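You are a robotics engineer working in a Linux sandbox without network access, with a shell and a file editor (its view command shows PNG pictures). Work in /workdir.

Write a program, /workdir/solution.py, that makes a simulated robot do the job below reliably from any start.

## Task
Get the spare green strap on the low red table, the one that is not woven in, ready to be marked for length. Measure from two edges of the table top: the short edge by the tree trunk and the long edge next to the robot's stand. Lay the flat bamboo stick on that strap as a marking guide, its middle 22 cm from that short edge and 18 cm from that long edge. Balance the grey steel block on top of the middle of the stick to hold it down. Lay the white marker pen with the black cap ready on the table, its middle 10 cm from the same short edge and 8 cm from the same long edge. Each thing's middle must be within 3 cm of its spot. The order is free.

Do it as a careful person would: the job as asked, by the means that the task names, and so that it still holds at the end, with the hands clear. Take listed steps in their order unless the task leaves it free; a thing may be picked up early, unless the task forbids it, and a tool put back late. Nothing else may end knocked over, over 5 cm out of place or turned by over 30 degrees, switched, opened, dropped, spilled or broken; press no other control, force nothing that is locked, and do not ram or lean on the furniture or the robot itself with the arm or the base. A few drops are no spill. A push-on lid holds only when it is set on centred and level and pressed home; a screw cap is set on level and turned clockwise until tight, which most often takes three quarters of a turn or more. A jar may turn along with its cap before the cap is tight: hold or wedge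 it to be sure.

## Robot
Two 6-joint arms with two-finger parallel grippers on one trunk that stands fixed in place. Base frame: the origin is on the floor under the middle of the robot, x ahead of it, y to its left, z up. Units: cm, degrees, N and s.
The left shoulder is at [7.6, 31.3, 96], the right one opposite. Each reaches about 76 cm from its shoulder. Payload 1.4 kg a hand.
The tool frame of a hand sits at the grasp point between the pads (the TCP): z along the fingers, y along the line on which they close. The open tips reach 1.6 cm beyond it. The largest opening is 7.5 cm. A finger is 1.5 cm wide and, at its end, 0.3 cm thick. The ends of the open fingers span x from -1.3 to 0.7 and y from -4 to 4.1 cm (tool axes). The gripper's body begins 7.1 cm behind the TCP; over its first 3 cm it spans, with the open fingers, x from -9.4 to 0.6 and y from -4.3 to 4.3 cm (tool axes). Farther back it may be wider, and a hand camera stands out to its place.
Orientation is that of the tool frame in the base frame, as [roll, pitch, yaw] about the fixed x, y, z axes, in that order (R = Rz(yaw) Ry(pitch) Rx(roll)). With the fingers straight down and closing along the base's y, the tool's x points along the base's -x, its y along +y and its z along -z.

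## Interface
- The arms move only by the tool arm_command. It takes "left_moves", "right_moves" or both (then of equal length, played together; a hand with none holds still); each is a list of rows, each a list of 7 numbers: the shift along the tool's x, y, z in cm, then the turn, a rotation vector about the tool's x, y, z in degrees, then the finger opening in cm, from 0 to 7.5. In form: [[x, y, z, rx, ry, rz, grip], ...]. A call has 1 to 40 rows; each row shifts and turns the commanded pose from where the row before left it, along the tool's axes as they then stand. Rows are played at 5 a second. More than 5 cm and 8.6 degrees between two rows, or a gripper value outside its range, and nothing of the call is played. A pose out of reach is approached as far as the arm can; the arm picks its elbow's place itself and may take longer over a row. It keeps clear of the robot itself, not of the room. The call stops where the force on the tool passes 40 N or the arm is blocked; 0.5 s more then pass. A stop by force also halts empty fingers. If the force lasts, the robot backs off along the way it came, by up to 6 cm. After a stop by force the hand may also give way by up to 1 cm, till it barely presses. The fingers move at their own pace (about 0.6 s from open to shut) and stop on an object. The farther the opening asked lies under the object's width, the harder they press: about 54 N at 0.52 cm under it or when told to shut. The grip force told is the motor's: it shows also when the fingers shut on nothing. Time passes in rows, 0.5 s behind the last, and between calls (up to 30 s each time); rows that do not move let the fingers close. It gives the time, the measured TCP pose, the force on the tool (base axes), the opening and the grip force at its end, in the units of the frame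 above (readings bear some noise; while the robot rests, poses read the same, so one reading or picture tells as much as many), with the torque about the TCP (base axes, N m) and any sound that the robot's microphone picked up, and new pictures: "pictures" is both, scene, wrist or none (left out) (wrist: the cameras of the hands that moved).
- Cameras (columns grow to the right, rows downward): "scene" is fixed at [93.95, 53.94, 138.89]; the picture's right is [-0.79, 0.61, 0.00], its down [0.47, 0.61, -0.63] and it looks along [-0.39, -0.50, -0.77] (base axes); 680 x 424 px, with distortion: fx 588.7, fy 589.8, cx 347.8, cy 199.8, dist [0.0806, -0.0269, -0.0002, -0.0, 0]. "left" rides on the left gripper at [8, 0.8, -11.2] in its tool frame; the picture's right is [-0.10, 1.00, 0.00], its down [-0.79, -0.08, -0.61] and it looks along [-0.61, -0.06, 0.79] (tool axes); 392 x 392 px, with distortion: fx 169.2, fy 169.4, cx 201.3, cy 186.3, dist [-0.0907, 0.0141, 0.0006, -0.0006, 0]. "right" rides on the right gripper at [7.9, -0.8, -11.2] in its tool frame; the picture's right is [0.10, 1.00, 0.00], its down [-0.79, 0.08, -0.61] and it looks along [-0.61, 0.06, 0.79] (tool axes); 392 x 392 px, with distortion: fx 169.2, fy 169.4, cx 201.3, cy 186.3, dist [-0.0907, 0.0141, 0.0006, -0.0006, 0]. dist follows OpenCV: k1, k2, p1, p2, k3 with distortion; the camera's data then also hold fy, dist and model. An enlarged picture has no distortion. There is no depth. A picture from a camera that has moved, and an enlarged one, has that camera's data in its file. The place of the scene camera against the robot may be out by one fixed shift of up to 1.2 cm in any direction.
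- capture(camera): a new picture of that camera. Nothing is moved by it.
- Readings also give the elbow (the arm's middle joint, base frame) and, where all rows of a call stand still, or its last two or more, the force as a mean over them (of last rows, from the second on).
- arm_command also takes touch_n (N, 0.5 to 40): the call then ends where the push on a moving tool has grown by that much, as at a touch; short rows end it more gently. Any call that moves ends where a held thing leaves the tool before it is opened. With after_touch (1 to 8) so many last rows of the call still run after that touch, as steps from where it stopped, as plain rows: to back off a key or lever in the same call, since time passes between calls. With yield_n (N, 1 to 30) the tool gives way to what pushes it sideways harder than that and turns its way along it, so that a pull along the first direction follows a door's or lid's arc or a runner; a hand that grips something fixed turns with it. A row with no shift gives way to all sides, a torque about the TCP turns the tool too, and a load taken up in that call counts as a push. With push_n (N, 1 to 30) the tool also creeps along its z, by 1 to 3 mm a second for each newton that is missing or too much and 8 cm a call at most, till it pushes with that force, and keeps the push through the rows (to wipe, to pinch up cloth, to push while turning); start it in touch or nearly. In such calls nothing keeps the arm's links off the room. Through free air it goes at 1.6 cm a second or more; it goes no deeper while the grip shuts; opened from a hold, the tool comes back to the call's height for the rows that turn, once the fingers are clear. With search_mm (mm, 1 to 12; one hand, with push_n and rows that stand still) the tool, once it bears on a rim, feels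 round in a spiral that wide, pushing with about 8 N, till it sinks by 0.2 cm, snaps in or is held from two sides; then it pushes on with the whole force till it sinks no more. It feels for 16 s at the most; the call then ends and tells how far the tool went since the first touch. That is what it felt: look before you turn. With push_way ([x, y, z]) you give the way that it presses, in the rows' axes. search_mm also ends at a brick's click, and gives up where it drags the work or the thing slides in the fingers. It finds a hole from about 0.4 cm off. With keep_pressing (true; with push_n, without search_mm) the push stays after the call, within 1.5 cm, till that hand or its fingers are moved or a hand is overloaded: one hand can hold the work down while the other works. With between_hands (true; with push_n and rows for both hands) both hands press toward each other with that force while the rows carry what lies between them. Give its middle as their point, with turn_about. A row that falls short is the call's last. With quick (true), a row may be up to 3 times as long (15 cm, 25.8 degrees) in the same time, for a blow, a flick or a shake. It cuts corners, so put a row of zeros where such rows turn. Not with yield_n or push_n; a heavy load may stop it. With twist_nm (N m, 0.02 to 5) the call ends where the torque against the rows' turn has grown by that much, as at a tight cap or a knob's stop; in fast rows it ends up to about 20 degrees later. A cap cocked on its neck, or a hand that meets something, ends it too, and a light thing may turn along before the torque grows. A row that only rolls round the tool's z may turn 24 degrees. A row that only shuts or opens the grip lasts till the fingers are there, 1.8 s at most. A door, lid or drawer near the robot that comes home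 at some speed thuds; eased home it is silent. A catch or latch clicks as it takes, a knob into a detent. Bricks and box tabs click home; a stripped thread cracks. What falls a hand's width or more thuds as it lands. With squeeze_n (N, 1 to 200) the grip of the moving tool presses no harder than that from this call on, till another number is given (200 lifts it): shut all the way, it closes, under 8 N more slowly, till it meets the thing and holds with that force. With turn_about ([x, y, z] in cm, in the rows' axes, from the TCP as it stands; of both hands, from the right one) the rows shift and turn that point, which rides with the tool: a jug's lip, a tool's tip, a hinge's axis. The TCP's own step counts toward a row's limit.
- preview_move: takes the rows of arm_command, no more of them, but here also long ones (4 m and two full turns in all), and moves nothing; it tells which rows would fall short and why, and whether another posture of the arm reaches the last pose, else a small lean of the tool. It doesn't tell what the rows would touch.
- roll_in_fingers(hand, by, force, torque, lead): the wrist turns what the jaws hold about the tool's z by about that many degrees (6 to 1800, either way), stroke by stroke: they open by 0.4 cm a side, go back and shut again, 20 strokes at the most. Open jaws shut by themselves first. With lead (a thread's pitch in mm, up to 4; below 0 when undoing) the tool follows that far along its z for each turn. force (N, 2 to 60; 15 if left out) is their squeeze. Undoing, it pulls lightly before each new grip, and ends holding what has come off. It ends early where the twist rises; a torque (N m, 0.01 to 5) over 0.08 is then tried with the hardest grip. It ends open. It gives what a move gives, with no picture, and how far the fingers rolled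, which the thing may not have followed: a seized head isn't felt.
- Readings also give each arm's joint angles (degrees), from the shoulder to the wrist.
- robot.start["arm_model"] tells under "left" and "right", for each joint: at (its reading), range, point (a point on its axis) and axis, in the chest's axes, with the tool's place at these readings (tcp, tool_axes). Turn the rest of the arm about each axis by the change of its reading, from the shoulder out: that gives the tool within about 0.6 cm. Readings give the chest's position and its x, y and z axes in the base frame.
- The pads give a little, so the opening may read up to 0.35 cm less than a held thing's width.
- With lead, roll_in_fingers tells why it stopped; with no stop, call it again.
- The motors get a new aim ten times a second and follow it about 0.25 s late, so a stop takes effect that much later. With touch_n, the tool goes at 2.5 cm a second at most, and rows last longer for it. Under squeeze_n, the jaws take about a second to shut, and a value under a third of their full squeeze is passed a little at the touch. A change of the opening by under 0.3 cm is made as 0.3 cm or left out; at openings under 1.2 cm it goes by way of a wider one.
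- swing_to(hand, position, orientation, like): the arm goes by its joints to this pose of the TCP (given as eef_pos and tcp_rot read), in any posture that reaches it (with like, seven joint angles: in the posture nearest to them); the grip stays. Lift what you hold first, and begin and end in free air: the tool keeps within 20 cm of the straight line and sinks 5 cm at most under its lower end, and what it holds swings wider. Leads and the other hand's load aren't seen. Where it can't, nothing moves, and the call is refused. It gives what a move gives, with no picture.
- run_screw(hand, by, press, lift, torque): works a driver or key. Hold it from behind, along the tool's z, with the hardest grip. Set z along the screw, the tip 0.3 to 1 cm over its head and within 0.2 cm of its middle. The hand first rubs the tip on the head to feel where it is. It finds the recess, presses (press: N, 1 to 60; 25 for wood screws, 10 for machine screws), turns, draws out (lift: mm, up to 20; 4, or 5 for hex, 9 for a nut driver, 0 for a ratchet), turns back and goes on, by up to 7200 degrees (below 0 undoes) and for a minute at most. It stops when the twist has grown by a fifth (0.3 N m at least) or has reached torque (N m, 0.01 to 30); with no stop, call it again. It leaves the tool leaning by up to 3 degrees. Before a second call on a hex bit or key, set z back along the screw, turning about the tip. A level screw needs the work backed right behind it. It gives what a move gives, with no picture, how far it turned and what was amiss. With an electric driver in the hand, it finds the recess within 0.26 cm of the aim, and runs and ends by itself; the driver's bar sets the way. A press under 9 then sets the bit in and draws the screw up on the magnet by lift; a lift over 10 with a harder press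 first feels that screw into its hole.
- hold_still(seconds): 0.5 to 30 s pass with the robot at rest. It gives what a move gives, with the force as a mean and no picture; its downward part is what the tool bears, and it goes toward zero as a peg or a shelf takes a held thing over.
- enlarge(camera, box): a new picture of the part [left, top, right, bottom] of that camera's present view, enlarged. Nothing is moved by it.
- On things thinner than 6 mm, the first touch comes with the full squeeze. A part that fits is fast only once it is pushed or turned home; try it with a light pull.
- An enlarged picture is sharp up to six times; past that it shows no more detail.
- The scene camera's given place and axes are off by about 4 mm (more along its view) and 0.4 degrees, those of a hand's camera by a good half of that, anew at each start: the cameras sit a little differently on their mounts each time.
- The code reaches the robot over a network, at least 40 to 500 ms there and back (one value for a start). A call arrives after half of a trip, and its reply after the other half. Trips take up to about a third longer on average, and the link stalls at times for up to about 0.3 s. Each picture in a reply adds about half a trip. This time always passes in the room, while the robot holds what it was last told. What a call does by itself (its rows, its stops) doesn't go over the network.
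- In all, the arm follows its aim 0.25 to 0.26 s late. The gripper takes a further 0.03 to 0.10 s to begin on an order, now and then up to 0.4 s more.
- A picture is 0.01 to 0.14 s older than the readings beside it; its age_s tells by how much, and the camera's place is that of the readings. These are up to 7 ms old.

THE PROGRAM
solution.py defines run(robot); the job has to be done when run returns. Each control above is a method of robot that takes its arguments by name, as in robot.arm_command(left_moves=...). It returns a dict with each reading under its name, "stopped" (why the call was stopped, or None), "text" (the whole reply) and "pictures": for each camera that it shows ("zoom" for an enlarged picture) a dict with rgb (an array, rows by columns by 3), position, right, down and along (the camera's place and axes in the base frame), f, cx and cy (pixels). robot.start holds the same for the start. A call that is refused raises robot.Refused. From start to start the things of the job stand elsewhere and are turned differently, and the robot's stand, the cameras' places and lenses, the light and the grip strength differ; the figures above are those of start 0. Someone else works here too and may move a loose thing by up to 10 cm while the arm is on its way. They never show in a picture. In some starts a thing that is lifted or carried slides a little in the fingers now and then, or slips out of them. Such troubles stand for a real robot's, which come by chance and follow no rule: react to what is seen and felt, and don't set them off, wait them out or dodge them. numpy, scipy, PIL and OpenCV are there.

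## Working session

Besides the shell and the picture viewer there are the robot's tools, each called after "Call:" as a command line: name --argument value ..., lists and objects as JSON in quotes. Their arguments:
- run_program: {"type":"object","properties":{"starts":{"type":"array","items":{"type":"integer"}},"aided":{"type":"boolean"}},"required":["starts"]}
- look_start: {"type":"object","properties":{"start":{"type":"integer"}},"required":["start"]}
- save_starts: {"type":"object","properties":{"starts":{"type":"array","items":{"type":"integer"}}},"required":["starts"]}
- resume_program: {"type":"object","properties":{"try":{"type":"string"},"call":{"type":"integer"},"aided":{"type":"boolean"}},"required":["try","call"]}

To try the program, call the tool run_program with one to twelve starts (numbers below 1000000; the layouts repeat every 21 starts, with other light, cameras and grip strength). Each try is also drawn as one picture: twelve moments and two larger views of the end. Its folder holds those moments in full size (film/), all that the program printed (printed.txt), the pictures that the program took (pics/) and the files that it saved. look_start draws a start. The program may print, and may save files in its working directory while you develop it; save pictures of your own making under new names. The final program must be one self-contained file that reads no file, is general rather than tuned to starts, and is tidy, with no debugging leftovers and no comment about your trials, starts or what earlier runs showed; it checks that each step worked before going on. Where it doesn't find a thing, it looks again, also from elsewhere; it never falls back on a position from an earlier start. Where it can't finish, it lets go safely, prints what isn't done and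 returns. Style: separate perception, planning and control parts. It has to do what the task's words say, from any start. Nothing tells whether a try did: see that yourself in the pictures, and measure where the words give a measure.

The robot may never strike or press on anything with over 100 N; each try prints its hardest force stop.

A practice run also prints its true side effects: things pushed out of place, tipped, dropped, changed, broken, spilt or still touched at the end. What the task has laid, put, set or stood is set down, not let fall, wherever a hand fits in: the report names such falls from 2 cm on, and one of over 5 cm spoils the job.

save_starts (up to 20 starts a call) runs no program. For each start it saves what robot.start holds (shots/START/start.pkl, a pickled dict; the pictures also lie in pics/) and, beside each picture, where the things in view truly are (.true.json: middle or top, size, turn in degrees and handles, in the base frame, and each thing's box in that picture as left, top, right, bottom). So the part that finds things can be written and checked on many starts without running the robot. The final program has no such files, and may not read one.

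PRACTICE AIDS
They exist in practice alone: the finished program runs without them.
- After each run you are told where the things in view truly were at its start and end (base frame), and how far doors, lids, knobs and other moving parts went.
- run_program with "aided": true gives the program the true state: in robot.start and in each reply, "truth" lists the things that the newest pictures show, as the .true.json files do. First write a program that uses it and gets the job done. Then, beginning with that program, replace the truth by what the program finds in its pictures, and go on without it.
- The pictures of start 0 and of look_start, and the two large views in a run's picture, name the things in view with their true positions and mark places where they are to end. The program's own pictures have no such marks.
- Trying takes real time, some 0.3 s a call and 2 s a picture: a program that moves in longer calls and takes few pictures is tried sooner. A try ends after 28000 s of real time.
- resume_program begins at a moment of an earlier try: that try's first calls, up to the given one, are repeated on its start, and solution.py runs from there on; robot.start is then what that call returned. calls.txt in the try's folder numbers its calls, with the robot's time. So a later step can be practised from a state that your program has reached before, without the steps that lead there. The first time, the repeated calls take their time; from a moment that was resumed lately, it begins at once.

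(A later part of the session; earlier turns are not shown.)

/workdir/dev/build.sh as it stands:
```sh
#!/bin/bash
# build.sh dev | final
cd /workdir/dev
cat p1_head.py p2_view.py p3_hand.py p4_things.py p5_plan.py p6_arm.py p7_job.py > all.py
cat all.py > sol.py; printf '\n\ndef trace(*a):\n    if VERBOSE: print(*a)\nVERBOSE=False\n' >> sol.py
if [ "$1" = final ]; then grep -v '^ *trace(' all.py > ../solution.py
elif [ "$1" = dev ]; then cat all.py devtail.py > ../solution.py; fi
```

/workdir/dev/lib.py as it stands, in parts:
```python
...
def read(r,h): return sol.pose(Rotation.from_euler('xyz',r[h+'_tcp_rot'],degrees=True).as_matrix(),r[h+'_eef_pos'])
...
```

```bash
cd /workdir && sed -n 931,1372p solution.py
```

```text
def undone(layout, strict):
    """The things that do not yet lie as they should.  strict asks for a margin that is worth a second go."""
    stick, block, goal = layout.stick, layout.block, stick_goal(layout.strap)
    weighted = lies_on(block, stick)
    fussy = strict and not weighted
    laid = (np.linalg.norm(stick.xy - STICK_SPOT) < 2.6 and abs(wrap(stick.yaw - goal.yaw, 180)) < (6 if fussy else 15)
            and np.all(np.abs(goal.local(stick.xy)) < ((1.8, 0.85) if fussy else (2.4, 1.2))))
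    balanced = laid and weighted and np.all(np.abs(stick.local(block.xy)) < (2.3, 1.1))
    ready = np.linalg.norm(layout.pen.xy - PEN_SPOT) < (1.7 if strict else 2.5)
    return [name for name, done in (("stick", laid), ("block", balanced), ("pen", ready)) if not done]


def next_move(planner, layout, name):
    """The next move toward getting the named thing in place, or None where none is possible."""
    stick, block, pen = layout.others()
    pen_goals = [Thing("pen", PEN_SPOT, yaw) for yaw in np.arange(0.0, 180.0, 10.0)]
    pen_costs = np.array([0.6 * max(4.0 - inside_table(goal.rim()).min(), 0) for goal in pen_goals])
    laid = stick_goal(layout.strap) if name == "stick" else stick
    block_goals = [block_goal(laid, layout.strap)]
    if name == "stick":
        if block.gap(laid) < 2.5 or block.gap(stick) < 0.5:
            return planner.relay(block, block_goals, [0.0], [stick, pen], keep_clear=on_the_way(stick, laid))
        if pen.gap(laid) < 2.5 or pen.gap(stick) < 0.3:
            return planner.relay(pen, pen_goals, pen_costs, [stick, block], keep_clear=[laid])
        return planner.bring(stick, [laid], [0.0], [block, pen])
    if name == "block":
        if pen.gap(block_goals[0]) < 2.0:
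            return planner.relay(pen, pen_goals, pen_costs, [stick, block], keep_clear=block_goals)
        return planner.bring(block, block_goals, [0.0], [pen], keep_clear=[stick])
    free = [k for k, goal in enumerate(pen_goals) if min(goal.gap(stick), goal.gap(block)) > 1.0]
    return planner.bring(pen, [pen_goals[k] for k in free], pen_costs[free], [stick, block]) if free else None


# ------------------------------------------------------------------ control

STIFFNESS = (80.0, 74.0, 1.0, 80.0, 10.0, 10.0, 10.0)        # of the joints, N m a radian
WIDE_OPEN = 7.5


class Interrupted(Exception):
    """A step did not go as planned; the table has to be looked at anew."""


class Stuck(Exception):
    """The job cannot go on."""


def read_pose(reply, hand):
    rotation = Rotation.from_euler("xyz", reply[hand + "_tcp_rot"], degrees=True)
    return pose(rotation.as_matrix(), reply[hand + "_eef_pos"])


class Arm:
    """One arm, steered in true stances over the table.

    The motors are told aim plus boost, where boost makes up for the sag under a load.
    The reading trails the aim.  error is the true stance less the reading, as the hand's camera last saw it."""

    def __init__(self, robot, hand):
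        self.robot, self.hand = robot, hand
        self.reply = robot.start
        self.mount = np.linalg.inv(read_pose(robot.start, hand)) @ camera_pose(robot.start["pictures"][hand])
        self.table = np.eye(4)
        self.aim = self.reading
        self.boost, self.error = np.zeros(6), np.zeros(6)
        self.weight = self.held_width = 0.0
        self.opening = WIDE_OPEN
        self.located = self.astray = False

    def refer_to(self, table):
        self.aim = pose_stance(np.linalg.inv(table) @ self.table @ stance_pose(self.aim))
        self.table = table

    @property
    def reading(self):
        return pose_stance(np.linalg.inv(self.table) @ read_pose(self.reply, self.hand))

    @property
    def stance(self):
        return self.reading + self.error

    @property
    def lag(self):
        return self.reading - self.aim

    @property
    def width(self):
        return self.reply[self.hand + "_grip_width"]

    def needed_boost(self):
        """The change of aim that bends each joint's spring just enough to bear the weight in the hand."""
        start = self.robot.start
        model = start["arm_model"][self.hand]
        tool = read_pose(self.reply, self.hand)
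        link, bends = pose(np.array(start["chest axes"]).T, start["chest position"]), []
        for axis, point, at, angle, stiffness in zip(model["axis"], model["point"], model["at"],
                                                     self.reply[self.hand + "_joint angles"], STIFFNESS):
            axis, point = link[:3, :3] @ axis, apply(link, point)
            torque = self.weight * np.cross(axis, tool[:3, 3] - point)[2] / 100
            bends.append((np.r_[0, 0, 0, axis * np.degrees(torque / stiffness)], point))
            link = nudged(link, np.r_[0, 0, 0, axis * (angle - at)], point)
        for bend, point in reversed(bends):
            tool = nudged(tool, bend, point)
        return pose_stance(np.linalg.inv(self.table) @ tool) - self.reading

    def send(self, aims, opening=None, speed=3.0, rest=0, **options):
        """Lead the aim through these stances, starting and ending gently; speed is in cm a row."""
        boost = self.needed_boost()
        knots = np.array([self.aim + self.boost, *(within_reach(self.table, self.hand, aim + boost) for aim in aims)])
        self.aim, self.boost = knots[-1] - boost, boost
        self.opening = self.opening if opening is None else opening
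        rows = [[*step, float(self.opening)] for step in tool_steps(knots, speed) + [[0.0] * 6] * rest]
        for first in range(0, len(rows), 40):
            self.reply = self.robot.arm_command(**{self.hand + "_moves": rows[first:first + 40]}, **options)
            short = any("out of reach" in key for key in self.reply)
            self.astray |= np.linalg.norm(self.lag[:3]) > 2.5
            slipped = self.width < 0.6 * self.held_width
            if slipped or self.reply["stopped"]:
                self.aim, self.boost, self.weight, self.astray = self.reading, np.zeros(6), 0.0, True
                self.held_width *= not slipped
                raise Interrupted("the load has slipped out of the fingers" if slipped else self.reply["stopped"])
            if short:
                self.aim, self.astray = self.reading if np.linalg.norm(self.lag[:3]) > 1.6 else self.aim, True
                return

    def go(self, *stances, opening=None, speed=3.0):
        """Travel through true stances, as near as the soft joints come unaided."""
        self.send([stance - self.error for stance in stances], opening, speed)

    def restate_aim(self):
        """After a call that ended early or was held up, the motors' aim is not sure: set it anew, in free air."""
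        if self.astray:
            self.astray = False
            tool = self.table @ stance_pose(self.aim)
            self.reply = self.robot.swing_to(
                hand=self.hand, position=tool[:3, 3].tolist(), like=list(self.reply[self.hand + "_joint angles"]),
                orientation=Rotation.from_matrix(tool[:3, :3]).as_euler("xyz", degrees=True).tolist())

    def shift(self, change, opening=None, speed=1.5):
        self.send([self.aim + change], opening, speed)

    def approach(self, stance, opening=None, speed=1.5):
        """Move the aim by what the tool lacks of the stance, which makes up for friction."""
        self.shift(stance - self.stance, opening, speed)
        if self.stance[2] > stance[2] + 1.6 or any("leant on" in key for key in self.reply):
            self.astray = True
            raise Interrupted("the arm is held up")

    def line_up(self, stance, slack):
        """Get over the stance.  The tool ends by coming down, so friction holds the joints as it will further on."""
        for tries in range(3):
            lack = stance - self.stance
            if np.linalg.norm(lack[:2]) < (0.5 if tries else slack):
                return
            self.send([self.aim + lack + 3.5 * UP, self.aim + lack + 1.8 * UP], speed=1.5)

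    def lower(self, stance, least, slack):
        """Sink till the tool is only least over the stance, or falls behind its aim, as it does on a touch.

        On the way the tool is drawn in line with the stance, and sinks more slowly while it is off by over slack.
        That is done by swinging the arm round, as reaching in or out would make the tool bob."""
        left, swing = level(stance[3] + 90), level(arm_bearing(self.table, self.hand, stance) + 90)
        sideways = swing * (swing @ left) / max((swing @ left) ** 2, 0.25)
        height, free_lag = self.stance[2] - stance[2], self.lag[2]
        most_lag = max(1.1 + 0.06 * self.weight, free_lag + 0.8 if height > 1.2 else 0.0)
        for _ in range(30):
            if height < least or self.lag[2] > min(free_lag + 0.2, most_lag):
                return
            off = (stance - self.stance) @ left if height > 0.15 else 0.0
            step = min(0.33 if abs(off) < slack else 0.15, height - least + 0.1)
            self.shift(np.clip(off, -0.6, 0.6) * sideways - step * UP)
            before, height = height, self.stance[2] - stance[2]
            if height > 0.2 or height < before - step / 2:
                free_lag = self.lag[2]

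    def relax(self):
        """Hand the weight over to what lies below and let the joints' springs go slack."""
        self.weight = 0.0
        self.send([self.reading], speed=1.2)

    def bear(self, weight):
        self.weight = weight
        self.send([self.aim], speed=1.2)

    def rise(self, height, speed=1.5):
        """Go straight up after coming down.  The aim first crosses the band in which friction holds the joints."""
        lag = self.lag
        across = self.aim + 2 * lag * min(1.0, 1.2 / (np.linalg.norm(lag[:3]) + 1e-6)) * (lag[2] > 0)
        self.send([across, across + height * UP], speed=speed)

    def pinch(self, squeeze, widths):
        """Shut the fingers; False if they hold nothing of such a width."""
        self.send([self.aim], 0.0, rest=6, squeeze_n=squeeze)
        if widths[0] < self.width < widths[1]:
            self.held_width = self.width
        return self.held_width > 0

    def release(self, clearance):
        """Open the fingers by so much on each side."""
        self.held_width = 0.0
        self.send([self.aim], min(max(self.width, 2.0) + 2 * clearance, WIDE_OPEN), rest=4)

    def look(self, landmarks=None, things=()):
        """The hand camera's view of the table top, and whether the camera could be located in it.

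        Where it could, the error is renewed.  The things are those that may hide the landmarks."""
        view = View(self.robot.capture(camera=self.hand)["pictures"][self.hand])
        read = pose_stance(np.linalg.inv(self.table) @ view.pose @ np.linalg.inv(self.mount))
        tool = stance_pose(read + self.error)
        view.pose = tool @ self.mount
        view = view.without([apply(tool, part) for part in hand_parts(self.width)])
        spread = np.array([0.8, 0.8, 0.6, 2.0, 2.0, 2.0] if self.located else [1.3, 1.3, 1.3, 3.5, 3.5, 3.5])
        bare = view.without([thing.corners(0.2) for thing in things])
        camera, quality = settle_view(bare, landmarks, tool[:3, 3], spread)
        located = quality > (LEAST_FIT if landmarks else GOOD_FIT)
        if located:
            view.pose, self.located = camera, True
            self.error = pose_stance(camera @ np.linalg.inv(self.mount)) - read
        return view.over_table(), located


def tool_steps(knots, speed):
    """Shifts and turns, each in the tool's axes, that lead smoothly through the stances."""
    legs = np.diff(knots, axis=0)
    length = np.r_[0, np.cumsum(np.maximum(np.linalg.norm(legs[:, :3], axis=1) / speed,
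                                           np.abs(legs[:, 3:]).sum(axis=1) / min(2.4 * speed, 7.5)) + 1e-6)]
    count = int(np.ceil(length[-1])) + (2 if length[-1] > 1 else 0)
    pace = np.cumsum(np.minimum(np.minimum(np.arange(1, count + 1), np.arange(count, 0, -1)), 2))
    stances = np.array([np.interp(np.r_[0, pace] * length[-1] / pace[-1], length, part) for part in knots.T]).T
    steps = [np.linalg.inv(stance_pose(before)) @ stance_pose(after) for before, after in zip(stances, stances[1:])]
    return [[*step[:3, 3].tolist(), *turn_vector(step[:3, :3]).tolist()] for step in steps]


# ------------------------------------------------------------------ the job

PARKED = {"left": (30.0, 35.0, 78.0), "right": (30.0, -35.0, 78.0)}         # in the base frame
LOOKOUTS = [{"left": (-15, 19, 23, 0, 10, 0), "right": (-15, -15, 23, 0, 10, 0)},
            {"left": (-12, 24, 18, -30, 10, 0), "right": (-12, -22, 18, 30, 10, 0)},
            {"left": (-19, 8, 26, 15, 0, 0), "right": (-19, -20, 26, 0, 0, 0)}]
WEIGHT = {"stick": 0.0, "block": 9.2, "pen": 0.0}
SQUEEZE = {"stick": 30.0, "block": 200.0, "pen": 30.0}
HELD_WIDTH = {"stick": (1.3, 2.6), "block": (3.4, 4.5), "pen": (1.2, 2.3)}
CARRY_SPEED = {"stick": 2.0, "block": 1.4, "pen": 2.0}
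STRAP_CLEARANCE = 0.3       # the stick is taken and let go so much higher, as a touch drags the loose strap
TILL_TOUCH = -1.5           # a height that is not reached before a touch
MOST_MOVES, FUSSY_MOVES = 20, 10
TASKS = {"stick": "the bamboo stick does not lie at its spot on the spare strap",
         "block": "the steel block is not balanced on the stick", "pen": "the marker pen does not lie at its spot"}


class Job:
    """Looks the table over, makes the move that is most needed, and so on till nothing is left to do."""

    def __init__(self, robot):
        self.robot = robot
        self.arms = {hand: Arm(robot, hand) for hand in HANDS}
        self.table = self.layout = self.load = None
        self.close_views, self.failed = [], []
        self.undone = list(TASKS)

    def work(self):
        self.locate_table()
        for count in range(MOST_MOVES + 1):
            try:
                self.survey()
                self.undone = undone(self.layout, strict=count < FUSSY_MOVES)
                if not self.undone or count == MOST_MOVES:
                    return
                self.perform(self.choose_move())
            except (Interrupted, self.robot.Refused) as reason:
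                print(f"Looking again: {reason}")

    def locate_table(self):
        table, quality = find_table(self.robot.start["pictures"]["scene"])
        for _ in range(2):
            if quality < LEAST_FIT:
                for arm in self.arms.values():
                    self.park(arm)
                table, quality = find_table(self.robot.capture(camera="scene")["pictures"]["scene"])
        if quality < LEAST_FIT / 2:
            raise Stuck("the red table is not to be seen")
        self.table = table
        for arm in self.arms.values():
            arm.refer_to(table)

    def park(self, arm):
        arm.go(np.r_[apply(np.linalg.inv(arm.table), PARKED[arm.hand]), 0.0, 10.0, 0.0])

    def survey(self):
        """Look the table over with both hands' cameras, from further lookouts if something is not clearly seen."""
        views, self.close_views, found, layouts = self.close_views, [], "table", []
        for lookouts in LOOKOUTS:
            for arm in sorted(self.arms.values(), key=lambda arm: abs(arm.stance[1])):
                arm.go(np.array(lookouts[arm.hand], float), opening=WIDE_OPEN)
                arm.restate_aim()
            views += [view for view, located in (arm.look() for arm in self.arms.values()) if located]
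            found = read_layout(views, self.layout) if views else found
            if isinstance(found, Layout):
                layouts.append(found)
                if found.worst_fit > SURE_FIT:
                    break
        if not layouts:
            raise Stuck(f"the {found} is not to be seen")
        self.layout = max(layouts, key=lambda layout: layout.worst_fit)

    def choose_move(self):
        errors = {hand: arm.error for hand, arm in self.arms.items()}
        planner = Planner(self.table, self.layout.straps, errors, self.failed)
        for name in self.undone:
            if name != "block" or "stick" not in self.undone:
                move = next_move(planner, self.layout, name)
                if move:
                    return move
        raise Stuck("what is left to move is out of reach")

    def perform(self, move):
        arm = self.arms[move.hand]
        for other in self.arms.values():
            if other is not arm:
                self.park(other)
        try:
            self.take(arm, move)
            origin = self.load
            self.carry(arm, move.goal, move.give.heading)
            if not self.set_down(arm, move.goal, move.give.heading):
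                self.carry(arm, origin.thing, origin.stance[3])
                self.set_down(arm, origin.thing, origin.stance[3])
                raise Interrupted(f"the place for the {move.thing.name} is not as it was")
        except Interrupted:
            self.failed.append(move)
            raise
        finally:
            self.let_go(arm)

    def look(self, arm):
        if self.load is None:
            return arm.look(self.layout.landmarks, self.layout.others())
        return arm.look(self.layout.landmarks, [*self.layout.others(self.load.thing.name), self.load.at(arm.stance)])

    def take(self, arm, move):
        """Come down on the thing, looking at it twice on the way, and pinch it."""
        thing, name = move.thing, move.thing.name
        stance = move.take.stance(thing)
        arm.go(stance + 13.0 * UP, stance + 5.5 * UP)
        for height, speed in ((SIZE[name][2] + 1.2, 1.2), (0.9, 0.6)):
            view, located = self.look(arm)
            thing = find_again(view, thing)
            if thing is None:
                self.close_views = [view] if located else []
                raise Interrupted(f"the {name} is not where it was")
            stance = move.take.stance(thing)
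            arm.approach(stance + height * UP, OPENING[name], speed)
        over_strap = name == "stick" and self.layout.strap.distance(stance) < OPENING[name] / 2
        arm.approach(stance + over_strap * STRAP_CLEARANCE * UP, speed=0.25)
        if arm.stance[2] > stance[2] + 1.2:
            raise Interrupted(f"the fingers did not get down beside the {name}")
        if not arm.pinch(SQUEEZE[name], HELD_WIDTH[name]):
            if name == "stick" and abs(arm.width - SIZE[name][2]) < 0.4:
                self.topple(arm)
            raise Interrupted(f"the fingers did not shut on the {name}")
        self.load = Load.pinched(replace(thing, yaw=arm.stance[3]), arm.stance, play=0.0)

    def topple(self, arm):
        """The stick stands on its edge between the fingers: lean it so far that it lies down flat when let go."""
        arm.rise(0.8)
        leans = np.outer((-40.0, 40.0), (0, 0, 0, 0, 0, 1))
        arm.shift(leans[np.argmax(spare_reach(self.table, arm.hand, arm.reading + leans))])

    def carry(self, arm, goal, heading):
        """Lift the load and bring it over the goal."""
        arm.bear(WEIGHT[goal.name])
        start = np.r_[arm.stance[:4], self.load.stance[4:]]
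        route = carry_route(self.table, arm.hand, self.load, start, self.load.stance_for(goal, heading),
                            self.layout.others(goal.name))
        arm.rise(max(route[0][2] - start[2] - 1.0, 0.0))
        for stance in route:
            arm.go(stance, speed=CARRY_SPEED[goal.name])

    def sight(self, arm, goal):
        """See how the load sits in the fingers.  Gives the goal, which on the stick follows the stick as it is seen;
        None if the stick is not there."""
        view = self.look(arm)[0]
        self.load = Load.pinched(find_held(view, self.load.at(arm.stance)), arm.stance, play=0.5)
        if not on_stick(goal):
            return goal
        stick, quality = fit_thing(view.without([self.load.thing.corners(0.3)]), self.layout.stick, WELL_KNOWN)
        return block_goal(stick, self.layout.strap) if quality > GOOD_FIT else None

    def set_down(self, arm, goal, heading):
        """Lower the load onto the goal, looking twice on the way, and let go; False if that place is not as it was.

        What is stacked is lifted and lowered again, with an allowance, if it is seen to stand off the middle."""
        stacked, allowance = goal.foot > 0.05, 0.0
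        for tries_left in (2, 1, 0):
            for slack, least in ((0.0, 1.1), (0.9, STRAP_CLEARANCE if goal.name == "stick" else TILL_TOUCH)):
                seen = self.sight(arm, goal)
                if seen is None:
                    return False
                stance = self.load.stance_for(seen.shifted(0.0, allowance), heading)
                arm.line_up(stance, slack)
                arm.lower(stance, least, slack=0.15 if stacked else 0.6)
            if arm.stance[2] > stance[2] + 1.5:
                return False
            if goal.name != "stick":
                arm.relax()
            seen = self.sight(arm, goal) if stacked and tries_left else None
            miss = seen.local(self.load.thing.xy)[1] if seen else 0.0
            if abs(miss) < 0.33:
                break
            allowance -= 0.6 * np.clip(miss, -0.6, 0.6)
            arm.bear(WEIGHT[goal.name])
            arm.rise(2.0)
        self.load = None
        arm.release(1.7)
        return True

    def let_go(self, arm):
        """Set down what is still held, right where it is, open the fingers and rise."""
        load, self.load = self.load, None
        try:
            if load and arm.held_width:
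                arm.lower(arm.stance - load.at(arm.stance).foot * UP, TILL_TOUCH, slack=1.0)
                arm.relax()
        finally:
            if arm.opening == 0.0:
                arm.release(0.7)
            arm.rise(2.0)
            arm.shift(9.0 * UP, speed=2.5)


def run(robot):
    job = Job(robot)
    try:
        job.work()
    except (Stuck, Interrupted, robot.Refused) as reason:
        print(f"Stopped: {reason}")
    for name in job.undone:
        print(f"Not done: {TASKS[name]}.")
    if not job.undone:
        print("Done: the stick lies on the spare strap, the block is balanced on it and the pen lies ready.")
```

```bash
cd /workdir/dev && tail -c 200 p4_things.py | cat -A | tail -4; head -3 p5_plan.py | cat -A; python - <<'E'
s=open('p4_things.py').read()
if not s.endswith('\n\n'): open('p4_things.py','w').write(s+'\n')
E
./build.sh final && cp ../solution.py solution_v22.py && grep -n -B3 "^# -----" ../solution.py | head -40; python -m pyflakes ../solution.py 2>&1 | head; python -c "import ast;ast.parse(open('/workdir/solution.py').read())"; md5sum ../solution.py
```

```text
ion(seen, iterations=4) & (inside_table(Plan.xy) > 1.5)$
    return Layout(stick, block, pen, strap, (1 - red) * usable, strap_edges(red, usable),$
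                  min(stick_fit, block_fit, pen_fit))$
$
# ------------------------------------------------------------------ planning$
#$
28-PEN_SPOT = spot(10.0, 8.0)
29-
30-
31:# ------------------------------------------------------------------ geometry
--
124-        return min(self.distance(other.rim()).min(), other.distance(self.rim()).min())
125-
126-
127:# ------------------------------------------------------------------ perception
--
641-                  min(stick_fit, block_fit, pen_fit))
642-
643-
644:# ------------------------------------------------------------------ planning
--
964-    return planner.bring(pen, [pen_goals[k] for k in free], pen_costs[free], [stick, block]) if free else None
965-
966-
967:# ------------------------------------------------------------------ control
--
1164-    return [[*step[:3, 3].tolist(), *turn_vector(step[:3, :3]).tolist()] for step in steps]
1165-
1166-
1167:# ------------------------------------------------------------------ the job
python3.13: No module named pyflakes
4923ce198606b3248a400cbf285df104  ../solution.py
```

Call:
run_program --starts '[245,246,247,248,249,250,251,252,253,254,255]'

```text
start 245: the program ran to its end; ended at 289 s after 167 calls; force stops 0; side effects: none; picture: runs/040_start245/film.png
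truly, at the start (base frame, cm): bamboo packing stick middle [68.1, 16.4, 52.3], turned 180.0 degrees; red table top top [60.0, -10.0, 52.0], turned 88.0 degrees; steel weight middle [52.8, 2.8, 53.3], turned 90.0 degrees; marker pen middle [58.2, -36.1, 52.9], turned 90.0 degrees; spare strap on the red table middle [54.5, -0.3, 52.1], its own corners [[41.2, -5.7, 52.0], [65.9, 2.6, 52.1], [78.4, 9.6, 52.3], [29.5, -6.7, 52.4]], 100% lying open; second long strap on the red table middle [63.7, -20.8, 52.1], its own corners [[39.4, -25.6, 52.1], [88.4, -19.1, 52.3], [83.7, -17.9, 52.1], [55.7, -20.5, 52.1]], 100% lying open; low table middle [60.0, -10.0, 26.0], turned 88.0 degrees; fourth long strap on the red table middle [66.1, -16.6, 52.1], its own corners [[42.5, -18.4, 52.1], [89.8, -16.4, 51.9], [89.8, -14.9, 51.9], [42.4, -16.9, 52.1]], 100% lying open; far cross strap on the red table middle [66.8, -23.8, 52.2], its own corners [[68.4, -36.5, 52.0], [67.4, -13.7, 52.2], [64.2, 3.0, 52.2], [65.7, -50.6, 52.7]], 100% lying open; first long strap on the red table middle [67.6, -22.0, 52.1], its own corners [[44.7, -25.3, 52.0], [90.7, -20.3, 51.5], [90.6, -18.8, 51.5], [44.5, -23.8, 52.0]], 100% lying open; third long strap on the red table middle [69.2, -18.4, 52.6], its own corners [[47.4, -20.6, 52.7], [91.2, -18.8, 52.8], [81.5, -17.0, 52.8], [54.3, -18.3, 52.7]], 100% lying open; middle cross strap on the red table middle [69.8, -20.7, 52.1], its own corners [[70.9, -40.3, 52.1], [69.8, -1.1, 52.3], [68.4, -1.1, 52.3], [69.4, -40.3, 52.1]], 100% lying open; near cross strap on the red table middle [73.0, -17.9, 52.3], its own corners [[75.5, -36.7, 52.1], [72.1, 1.7, 52.2], [69.2, 8.2, 54.1], [74.1, -44.5, 52.9]], 100% lying open
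truly, at the end (base frame, cm): bamboo packing stick middle [56.9, 0.1, 52.4], turned -160.0 degrees; red table top top [60.0, -10.0, 52.0], turned 88.0 degrees; steel weight middle [56.9, 0.0, 54.0], turned 20.0 degrees; marker pen middle [47.1, 12.6, 52.9], turned -122.0 degrees; spare strap on the red table middle [54.5, -0.3, 52.1], its own corners [[41.2, -5.7, 52.0], [65.9, 2.6, 52.0], [78.5, 9.6, 52.3], [29.5, -6.7, 52.4]], 100% lying open; second long strap on the red table middle [63.7, -20.8, 52.1], its own corners [[39.4, -25.6, 52.1], [88.4, -19.1, 52.3], [83.7, -17.9, 52.1], [55.7, -20.5, 52.1]], 100% lying open; far cross strap on the red table middle [66.8, -23.8, 52.2], its own corners [[68.4, -36.5, 52.0], [67.4, -13.7, 52.2], [64.2, 3.0, 52.1], [65.7, -50.6, 52.7]], 100% lying open; fourth long strap on the red table middle [66.1, -16.6, 52.1], its own corners [[42.5, -18.4, 52.1], [89.8, -16.4, 51.9], [89.8, -14.9, 51.9], [42.5, -16.9, 52.1]], 100% lying open; first long strap on the red table middle [67.6, -22.0, 52.1], its own corners [[44.7, -25.3, 52.0], [90.7, -20.3, 51.5], [90.6, -18.8, 51.5], [44.5, -23.8, 52.0]], 100% lying open; third long strap on the red table middle [69.2, -18.4, 52.6], its own corners [[47.4, -20.6, 52.7], [91.2, -18.8, 52.8], [81.5, -17.0, 52.8], [54.3, -18.3, 52.7]], 100% lying open; low table middle [60.0, -10.0, 26.0], turned 88.0 degrees; middle cross strap on the red table middle [69.8, -20.7, 52.1], its own corners [[70.9, -40.3, 52.1], [69.9, -1.0, 52.3], [68.4, -1.1, 52.3], [69.4, -40.3, 52.1]], 100% lying open; near cross strap on the red table middle [73.0, -17.9, 52.3], its own corners [[75.5, -36.7, 52.1], [72.1, 1.7, 52.2], [69.2, 8.2, 54.1], [74.1, -44.5, 52.9]], 100% lying open
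Done: the stick lies on the spare strap, the block is balanced on it and the pen lies ready.

start 246: the program ran to its end; ended at 272 s after 144 calls; force stops 0; side effects: none; picture: runs/040_start246/film.png
truly, at the start (base frame, cm): bamboo packing stick middle [61.0, 4.7, 52.3], turned -180.0 degrees; red table top top [55.0, -20.0, 52.0], turned 88.0 degrees; steel weight middle [39.3, -0.4, 53.2], turned 90.0 degrees; marker pen middle [44.2, -39.0, 53.0], turned 90.0 degrees; second long strap on the red table middle [58.7, -30.8, 52.1], its own corners [[34.4, -35.6, 52.2], [83.4, -29.1, 52.3], [78.7, -27.9, 52.1], [50.7, -30.5, 52.1]], 100% lying open; spare strap on the red table middle [49.5, -10.3, 52.1], its own corners [[36.2, -15.7, 52.0], [60.9, -7.4, 52.0], [73.4, -0.4, 52.3], [24.5, -16.7, 52.4]], 100% lying open; fourth long strap on the red table middle [61.1, -26.6, 52.1], its own corners [[37.5, -28.4, 52.1], [84.8, -26.4, 51.9], [84.8, -24.9, 51.9], [37.4, -26.9, 52.1]], 100% lying open; low table middle [55.0, -20.0, 26.0], turned 88.0 degrees; far cross strap on the red table middle [61.8, -33.8, 52.2], its own corners [[63.4, -46.5, 52.0], [62.4, -23.7, 52.2], [59.2, -7.0, 52.2], [60.7, -60.6, 52.7]], 100% lying open; first long strap on the red table middle [62.6, -32.0, 52.1], its own corners [[39.7, -35.3, 52.0], [85.7, -30.3, 51.5], [85.6, -28.8, 51.5], [39.5, -33.8, 52.0]], 100% lying open; third long strap on the red table middle [64.2, -28.4, 52.6], its own corners [[42.4, -30.6, 52.7], [86.2, -28.8, 52.8], [76.5, -27.0, 52.8], [49.3, -28.3, 52.7]], 100% lying open; middle cross strap on the red table middle [64.8, -30.7, 52.1], its own corners [[65.9, -50.3, 52.1], [64.8, -11.1, 52.3], [63.4, -11.1, 52.3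], [64.4, -50.3, 52.1]], 100% lying open; near cross strap on the red table middle [68.0, -27.9, 52.3], its own corners [[70.5, -46.7, 52.1], [67.1, -8.3, 52.2], [64.2, -1.8, 54.1], [69.1, -54.5, 52.9]], 100% lying open
truly, at the end (base frame, cm): bamboo packing stick middle [51.5, -9.9, 52.4], turned 18.0 degrees; red table top top [55.0, -20.0, 52.0], turned 88.0 degrees; steel weight middle [51.6, -9.8, 54.0], turned 18.0 degrees; marker pen middle [41.8, 1.5, 52.9], turned 58.0 degrees; spare strap on the red table middle [49.5, -10.3, 52.1], its own corners [[36.2, -15.7, 52.0], [60.9, -7.5, 52.0], [73.5, -0.5, 52.3], [24.5, -16.7, 52.4]], 100% lying open; second long strap on the red table middle [58.7, -30.8, 52.1], its own corners [[34.4, -35.6, 52.1], [83.4, -29.1, 52.3], [78.7, -27.9, 52.1], [50.7, -30.5, 52.1]], 100% lying open; far cross strap on the red table middle [61.8, -33.8, 52.2], its own corners [[63.4, -46.5, 52.0], [62.4, -23.7, 52.2], [59.2, -7.0, 52.1], [60.6, -60.6, 52.7]], 100% lying open; fourth long strap on the red table middle [61.1, -26.6, 52.1], its own corners [[37.5, -28.4, 52.1], [84.8, -26.4, 51.9], [84.8, -24.9, 51.9], [37.5, -26.9, 52.1]], 100% lying open; first long strap on the red table middle [62.6, -32.0, 52.1], its own corners [[39.7, -35.3, 52.0], [85.7, -30.3, 51.5], [85.6, -28.8, 51.5], [39.5, -33.8, 52.0]], 100% lying open; low table middle [55.0, -20.0, 26.0], turned 88.0 degrees; third long strap on the red table middle [64.2, -28.4, 52.6], its own corners [[42.4, -30.5, 52.7], [86.2, -28.9, 52.8], [76.5, -27.0, 52.8], [49.3, -28.3, 52.7]], 100% lying open; middle cross strap on the red table middle [64.8, -30.7, 52.1], its own corners [[65.9, -50.3, 52.1], [64.9, -11.1, 52.3], [63.4, -11.1, 52.3], [64.4, -50.3, 52.1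]], 100% lying open; near cross strap on the red table middle [68.0, -27.9, 52.3], its own corners [[70.5, -46.7, 52.1], [67.1, -8.3, 52.2], [64.3, -1.8, 54.1], [69.1, -54.5, 52.9]], 100% lying open
Done: the stick lies on the spare strap, the block is balanced on it and the pen lies ready.

start 247: the program ran to its end; ended at 292 s after 148 calls; force stops 0; side effects: none; picture: runs/040_start247/film.png
truly, at the start (base frame, cm): bamboo packing stick middle [55.8, 13.6, 52.3], turned -180.0 degrees; red table top top [50.0, -15.0, 52.0], turned 88.0 degrees; steel weight middle [36.8, -2.3, 53.3], turned 90.0 degrees; marker pen middle [32.2, -40.3, 52.9], turned 90.0 degrees; spare strap on the red table middle [44.5, -5.3, 52.1], its own corners [[31.2, -10.7, 52.1], [55.9, -2.4, 52.1], [68.4, 4.6, 52.3], [19.5, -11.7, 52.4]], 100% lying open; low table middle [50.0, -15.0, 26.0], turned 88.0 degrees; second long strap on the red table middle [53.7, -25.8, 52.1], its own corners [[29.4, -30.6, 52.1], [78.4, -24.1, 52.3], [73.7, -22.9, 52.1], [45.7, -25.5, 52.1]], 100% lying open; fourth long strap on the red table middle [56.1, -21.5, 52.1], its own corners [[32.5, -23.4, 52.1], [79.8, -21.3, 51.9], [79.8, -19.8, 51.9], [32.5, -21.9, 52.1]], 100% lying open; third long strap on the red table middle [59.2, -23.3, 52.6], its own corners [[37.4, -25.6, 52.7], [81.2, -23.8, 52.8], [71.5, -22.0, 52.8], [44.3, -23.3, 52.7]], 100% lying open; first long strap on the red table middle [57.6, -26.9, 52.1], its own corners [[34.7, -30.3, 52.0], [80.7, -25.3, 51.5], [80.6, -23.8, 51.5], [34.6, -28.8, 52.0]], 100% lying open; far cross strap on the red table middle [56.8, -28.8, 52.2], its own corners [[58.4, -41.5, 52.0], [57.4, -18.7, 52.2],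 [54.2, -2.0, 52.2], [55.7, -55.6, 52.7]], 100% lying open; middle cross strap on the red table middle [59.8, -25.7, 52.1], its own corners [[60.9, -45.3, 52.1], [59.9, -6.0, 52.3], [58.4, -6.1, 52.3], [59.4, -45.3, 52.1]], 100% lying open; near cross strap on the red table middle [63.0, -22.9, 52.3], its own corners [[65.5, -41.6, 52.1], [62.1, -3.3, 52.2], [59.2, 3.2, 54.1], [64.1, -49.5, 52.9]], 100% lying open
truly, at the end (base frame, cm): bamboo packing stick middle [46.9, -5.3, 52.4], turned -162.0 degrees; red table top top [50.0, -15.0, 52.0], turned 88.0 degrees; steel weight middle [47.0, -5.0, 54.0], turned 20.0 degrees; marker pen middle [37.1, 7.1, 52.9], turned -121.0 degrees; spare strap on the red table middle [44.7, -5.2, 52.1], its own corners [[31.4, -10.5, 52.0], [56.1, -2.4, 52.0], [68.7, 4.6, 52.3], [19.6, -11.4, 52.4]], 100% lying open; second long strap on the red table middle [53.7, -25.8, 52.1], its own corners [[29.4, -30.6, 52.1], [78.4, -24.1, 52.3], [73.7, -22.9, 52.1], [45.7, -25.5, 52.1]], 100% lying open; far cross strap on the red table middle [56.9, -28.8, 52.2], its own corners [[58.4, -41.5, 52.0], [57.5, -18.7, 52.2], [54.4, -2.0, 52.1], [55.7, -55.5, 52.7]], 100% lying open; fourth long strap on the red table middle [56.1, -21.5, 52.1], its own corners [[32.5, -23.4, 52.1], [79.8, -21.3, 51.9], [79.8, -19.8, 51.9], [32.5, -21.9, 52.1]], 100% lying open; first long strap on the red table middle [57.6, -26.9, 52.1], its own corners [[34.7, -30.3, 52.0], [80.7, -25.3, 51.5], [80.6, -23.8, 51.5], [34.6, -28.8, 52.0]], 100% lying open; low table middle [50.0, -15.0, 26.0], turned 88.0 degrees; third long strap on the red table middle [59.2, -23.3, 52.6], its own corners [[37.4, -25.6, 52.7], [81.2, -23.8, 52.8], [71.5, -22.0, 52.8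], [44.3, -23.3, 52.7]], 100% lying open; middle cross strap on the red table middle [59.8, -25.7, 52.1], its own corners [[60.9, -45.3, 52.1], [59.9, -6.0, 52.3], [58.4, -6.1, 52.3], [59.4, -45.3, 52.1]], 100% lying open; near cross strap on the red table middle [63.0, -22.9, 52.3], its own corners [[65.5, -41.6, 52.1], [62.1, -3.3, 52.2], [59.2, 3.2, 54.1], [64.1, -49.5, 52.9]], 100% lying open
Done: the stick lies on the spare strap, the block is balanced on it and the pen lies ready.

start 248: the program ran to its end; ended at 272 s after 150 calls; force stops 0; side effects: none; picture: runs/040_start248/film.png
truly, at the start (base frame, cm): bamboo packing stick middle [65.0, 15.9, 52.3], turned -180.0 degrees; red table top top [50.0, -10.0, 52.0], turned 88.0 degrees; steel weight middle [35.5, 1.7, 53.3], turned 90.0 degrees; marker pen middle [32.9, -27.1, 53.0], turned 90.0 degrees; spare strap on the red table middle [44.5, -0.3, 52.1], its own corners [[31.2, -5.7, 52.1], [55.9, 2.6, 52.1], [68.4, 9.6, 52.3], [19.5, -6.7, 52.5]], 100% lying open; second long strap on the red table middle [53.7, -20.8, 52.1], its own corners [[29.4, -25.6, 52.0], [78.4, -19.1, 52.3], [73.7, -17.9, 52.1], [45.7, -20.5, 52.1]], 100% lying open; fourth long strap on the red table middle [56.1, -16.5, 52.1], its own corners [[32.5, -18.4, 52.1], [79.8, -16.3, 51.9], [79.8, -14.8, 51.9], [32.5, -16.9, 52.1]], 100% lying open; low table middle [50.0, -10.0, 26.0], turned 88.0 degrees; far cross strap on the red table middle [56.8, -23.8, 52.2], its own corners [[58.4, -36.5, 52.0], [57.4, -13.7, 52.2], [54.2, 3.0, 52.2], [55.7, -50.6, 52.7]], 100% lying open; first long strap on the red table middle [57.6, -21.9, 52.1], its own corners [[34.7, -25.3, 52.0], [80.7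, -20.3, 51.5], [80.6, -18.8, 51.5], [34.6, -23.8, 52.0]], 100% lying open; third long strap on the red table middle [59.2, -18.3, 52.6], its own corners [[37.4, -20.6, 52.7], [81.2, -18.8, 52.8], [71.5, -17.0, 52.8], [44.3, -18.3, 52.7]], 100% lying open; middle cross strap on the red table middle [59.8, -20.7, 52.1], its own corners [[60.9, -40.3, 52.1], [59.8, -1.0, 52.3], [58.4, -1.1, 52.3], [59.4, -40.3, 52.1]], 100% lying open; near cross strap on the red table middle [63.0, -17.9, 52.3], its own corners [[65.5, -36.6, 52.1], [62.1, 1.7, 52.2], [59.2, 8.2, 54.1], [64.1, -44.5, 52.9]], 100% lying open
truly, at the end (base frame, cm): bamboo packing stick middle [45.6, -0.4, 52.4], turned -162.0 degrees; red table top top [50.0, -10.0, 52.0], turned 88.0 degrees; steel weight middle [46.0, 0.1, 54.0], turned 17.0 degrees; marker pen middle [37.2, 12.2, 52.8], turned 58.0 degrees; spare strap on the red table middle [44.4, -0.3, 52.3], its own corners [[31.1, -5.8, 52.5], [55.8, 2.7, 52.0], [68.3, 9.8, 52.3], [19.4, -6.8, 53.4]], 100% lying open; second long strap on the red table middle [53.7, -20.8, 52.1], its own corners [[29.4, -25.6, 52.1], [78.4, -19.1, 52.3], [73.7, -17.9, 52.1], [45.7, -20.5, 52.1]], 100% lying open; far cross strap on the red table middle [56.8, -23.8, 52.2], its own corners [[58.4, -36.5, 52.0], [57.4, -13.7, 52.2], [54.2, 3.0, 52.2], [55.7, -50.6, 52.7]], 100% lying open; fourth long strap on the red table middle [56.1, -16.5, 52.1], its own corners [[32.5, -18.4, 52.1], [79.8, -16.3, 51.9], [79.8, -14.8, 51.9], [32.5, -16.9, 52.1]], 100% lying open; first long strap on the red table middle [57.6, -21.9, 52.1], its own corners [[34.7, -25.3, 52.0], [80.7, -20.3, 51.5], [80.6, -18.8, 51.5], [34.6, -23.8, 52.0]], 100% lying open; third long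 strap on the red table middle [59.2, -18.3, 52.6], its own corners [[37.4, -20.6, 52.7], [81.2, -18.8, 52.8], [71.5, -17.0, 52.8], [44.3, -18.3, 52.7]], 100% lying open; low table middle [50.0, -10.0, 26.0], turned 88.0 degrees; middle cross strap on the red table middle [59.8, -20.7, 52.1], its own corners [[60.9, -40.3, 52.1], [59.8, -1.0, 52.3], [58.4, -1.1, 52.3], [59.4, -40.3, 52.1]], 100% lying open; near cross strap on the red table middle [63.0, -17.9, 52.3], its own corners [[65.5, -36.6, 52.1], [62.1, 1.7, 52.2], [59.2, 8.2, 54.1], [64.1, -44.5, 52.9]], 100% lying open
Done: the stick lies on the spare strap, the block is balanced on it and the pen lies ready.

start 249: the program ran to its end; ended at 219 s after 137 calls; force stops 0; side effects: none; picture: runs/040_start249/film.png
truly, at the start (base frame, cm): bamboo packing stick middle [66.2, 10.9, 52.3], turned -180.0 degrees; red table top top [55.0, -15.0, 52.0], turned 88.0 degrees; steel weight middle [44.7, 11.6, 53.2], turned 90.0 degrees; marker pen middle [38.3, -31.1, 53.0], turned 90.0 degrees; spare strap on the red table middle [49.5, -5.3, 52.1], its own corners [[36.2, -10.7, 52.0], [60.9, -2.4, 52.0], [73.4, 4.6, 52.3], [24.5, -11.7, 52.4]], 100% lying open; low table middle [55.0, -15.0, 26.0], turned 88.0 degrees; second long strap on the red table middle [58.7, -25.8, 52.1], its own corners [[34.4, -30.6, 52.0], [83.4, -24.1, 52.3], [78.7, -22.9, 52.1], [50.7, -25.5, 52.1]], 100% lying open; fourth long strap on the red table middle [61.1, -21.5, 52.1], its own corners [[37.5, -23.4, 52.1], [84.8, -21.3, 51.9], [84.8, -19.8, 51.9], [37.5, -21.9, 52.1]], 100% lying open; third long strap on the red table middle [64.2, -23.3, 52.6], its own corners [[42.4, -25.6,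 52.7], [86.2, -23.8, 52.8], [76.5, -22.0, 52.8], [49.3, -23.3, 52.7]], 100% lying open; first long strap on the red table middle [62.6, -26.9, 52.1], its own corners [[39.7, -30.3, 52.0], [85.7, -25.3, 51.5], [85.6, -23.8, 51.5], [39.6, -28.8, 52.0]], 100% lying open; far cross strap on the red table middle [61.8, -28.8, 52.2], its own corners [[63.4, -41.5, 52.0], [62.4, -18.7, 52.2], [59.2, -2.0, 52.2], [60.7, -55.5, 52.7]], 100% lying open; middle cross strap on the red table middle [64.8, -25.7, 52.1], its own corners [[65.9, -45.3, 52.1], [64.9, -6.0, 52.3], [63.4, -6.1, 52.3], [64.4, -45.3, 52.1]], 100% lying open; near cross strap on the red table middle [68.0, -22.9, 52.3], its own corners [[70.5, -41.6, 52.1], [67.1, -3.3, 52.2], [64.2, 3.2, 54.1], [69.1, -49.4, 52.9]], 100% lying open
truly, at the end (base frame, cm): bamboo packing stick middle [52.2, -4.9, 52.4], turned -161.0 degrees; red table top top [55.0, -15.0, 52.0], turned 88.0 degrees; steel weight middle [52.3, -4.9, 54.0], turned 19.0 degrees; marker pen middle [42.0, 7.0, 52.8], turned 59.0 degrees; spare strap on the red table middle [49.7, -5.2, 52.1], its own corners [[36.4, -10.6, 52.0], [61.1, -2.4, 52.0], [73.6, 4.6, 52.3], [24.6, -11.5, 52.4]], 100% lying open; second long strap on the red table middle [58.7, -25.8, 52.1], its own corners [[34.4, -30.6, 52.1], [83.4, -24.1, 52.3], [78.7, -22.9, 52.1], [50.7, -25.5, 52.1]], 100% lying open; far cross strap on the red table middle [61.9, -28.8, 52.2], its own corners [[63.4, -41.5, 52.0], [62.5, -18.7, 52.2], [59.4, -2.0, 52.1], [60.7, -55.6, 52.7]], 100% lying open; fourth long strap on the red table middle [61.1, -21.5, 52.1], its own corners [[37.5, -23.4, 52.1], [84.8, -21.3, 51.9], [84.8, -19.8, 51.9], [37.5, -21.9, 52.1]], 100% lying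 open; first long strap on the red table middle [62.6, -26.9, 52.1], its own corners [[39.7, -30.3, 52.0], [85.7, -25.3, 51.5], [85.6, -23.8, 51.5], [39.6, -28.8, 52.0]], 100% lying open; low table middle [55.0, -15.0, 26.0], turned 88.0 degrees; third long strap on the red table middle [64.2, -23.3, 52.6], its own corners [[42.4, -25.6, 52.7], [86.2, -23.8, 52.8], [76.5, -22.0, 52.8], [49.3, -23.3, 52.7]], 100% lying open; middle cross strap on the red table middle [64.8, -25.7, 52.1], its own corners [[65.9, -45.3, 52.1], [64.9, -6.0, 52.3], [63.4, -6.1, 52.3], [64.4, -45.3, 52.1]], 100% lying open; near cross strap on the red table middle [68.0, -22.9, 52.3], its own corners [[70.5, -41.6, 52.1], [67.1, -3.3, 52.2], [64.2, 3.2, 54.1], [69.1, -49.5, 52.9]], 100% lying open
Done: the stick lies on the spare strap, the block is balanced on it and the pen lies ready.

start 250: the program ran to its end; ended at 267 s after 146 calls; force stops 0; side effects: none; picture: runs/040_start250/film.png
truly, at the start (base frame, cm): bamboo packing stick middle [58.1, 8.3, 52.3], turned -180.0 degrees; red table top top [50.0, -20.0, 52.0], turned 88.0 degrees; steel weight middle [33.7, 0.6, 53.2], turned 90.0 degrees; marker pen middle [44.5, -39.3, 52.9], turned 90.0 degrees; spare strap on the red table middle [44.5, -10.3, 52.1], its own corners [[31.2, -15.7, 52.0], [55.9, -7.4, 52.0], [68.4, -0.4, 52.3], [19.5, -16.7, 52.4]], 100% lying open; low table middle [50.0, -20.0, 26.0], turned 88.0 degrees; second long strap on the red table middle [53.7, -30.8, 52.1], its own corners [[29.4, -35.6, 52.1], [78.4, -29.1, 52.3], [73.7, -27.9, 52.1], [45.7, -30.5, 52.1]], 100% lying open; fourth long strap on the red table middle [56.1, -26.6, 52.1], its own corners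 [[32.5, -28.4, 52.1], [79.8, -26.4, 51.9], [79.8, -24.9, 51.9], [32.4, -26.9, 52.1]], 100% lying open; third long strap on the red table middle [59.2, -28.4, 52.6], its own corners [[37.4, -30.6, 52.7], [81.2, -28.8, 52.8], [71.5, -27.0, 52.8], [44.3, -28.3, 52.7]], 100% lying open; first long strap on the red table middle [57.6, -32.0, 52.1], its own corners [[34.7, -35.3, 52.0], [80.7, -30.3, 51.5], [80.6, -28.8, 51.5], [34.5, -33.8, 52.0]], 100% lying open; far cross strap on the red table middle [56.8, -33.8, 52.2], its own corners [[58.4, -46.5, 52.0], [57.4, -23.7, 52.2], [54.2, -7.0, 52.2], [55.7, -60.6, 52.7]], 100% lying open; middle cross strap on the red table middle [59.8, -30.7, 52.1], its own corners [[60.9, -50.3, 52.1], [59.8, -11.1, 52.3], [58.4, -11.1, 52.3], [59.4, -50.3, 52.1]], 100% lying open; near cross strap on the red table middle [63.0, -27.9, 52.3], its own corners [[65.5, -46.7, 52.1], [62.1, -8.3, 52.2], [59.2, -1.8, 54.1], [64.1, -54.5, 52.9]], 100% lying open
truly, at the end (base frame, cm): bamboo packing stick middle [46.6, -10.3, 52.4], turned -161.0 degrees; red table top top [50.0, -20.0, 52.0], turned 88.0 degrees; steel weight middle [46.4, -10.3, 54.0], turned 19.0 degrees; marker pen middle [36.6, 1.9, 52.9], turned -121.0 degrees; spare strap on the red table middle [44.7, -10.2, 52.1], its own corners [[31.4, -15.6, 52.0], [56.1, -7.4, 52.0], [68.7, -0.5, 52.3], [19.6, -16.5, 52.4]], 100% lying open; second long strap on the red table middle [53.7, -30.8, 52.1], its own corners [[29.4, -35.6, 52.1], [78.3, -29.1, 52.3], [73.7, -27.9, 52.1], [45.7, -30.5, 52.1]], 100% lying open; far cross strap on the red table middle [56.9, -33.8, 52.2], its own corners [[58.4, -46.5, 52.0], [57.4, -23.7, 52.2], [54.4, -7.0, 52.1], [55.6, -60.6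, 52.7]], 100% lying open; fourth long strap on the red table middle [56.1, -26.6, 52.1], its own corners [[32.5, -28.4, 52.1], [79.8, -26.4, 51.9], [79.8, -24.9, 51.9], [32.5, -26.9, 52.1]], 100% lying open; first long strap on the red table middle [57.6, -32.0, 52.1], its own corners [[34.7, -35.3, 52.0], [80.7, -30.3, 51.5], [80.6, -28.8, 51.5], [34.5, -33.8, 52.0]], 100% lying open; low table middle [50.0, -20.0, 26.0], turned 88.0 degrees; third long strap on the red table middle [59.2, -28.4, 52.6], its own corners [[37.4, -30.6, 52.7], [81.2, -28.8, 52.8], [71.5, -27.0, 52.8], [44.3, -28.3, 52.7]], 100% lying open; middle cross strap on the red table middle [59.8, -30.7, 52.1], its own corners [[60.9, -50.3, 52.1], [59.9, -11.1, 52.3], [58.4, -11.1, 52.3], [59.4, -50.3, 52.1]], 100% lying open; near cross strap on the red table middle [63.0, -27.9, 52.3], its own corners [[65.5, -46.7, 52.1], [62.1, -8.3, 52.2], [59.3, -1.8, 54.1], [64.1, -54.5, 52.9]], 100% lying open
Done: the stick lies on the spare strap, the block is balanced on it and the pen lies ready.

start 251: the program ran to its end; ended at 327 s after 181 calls; force stops 0; side effects: none; picture: runs/040_start251/film.png
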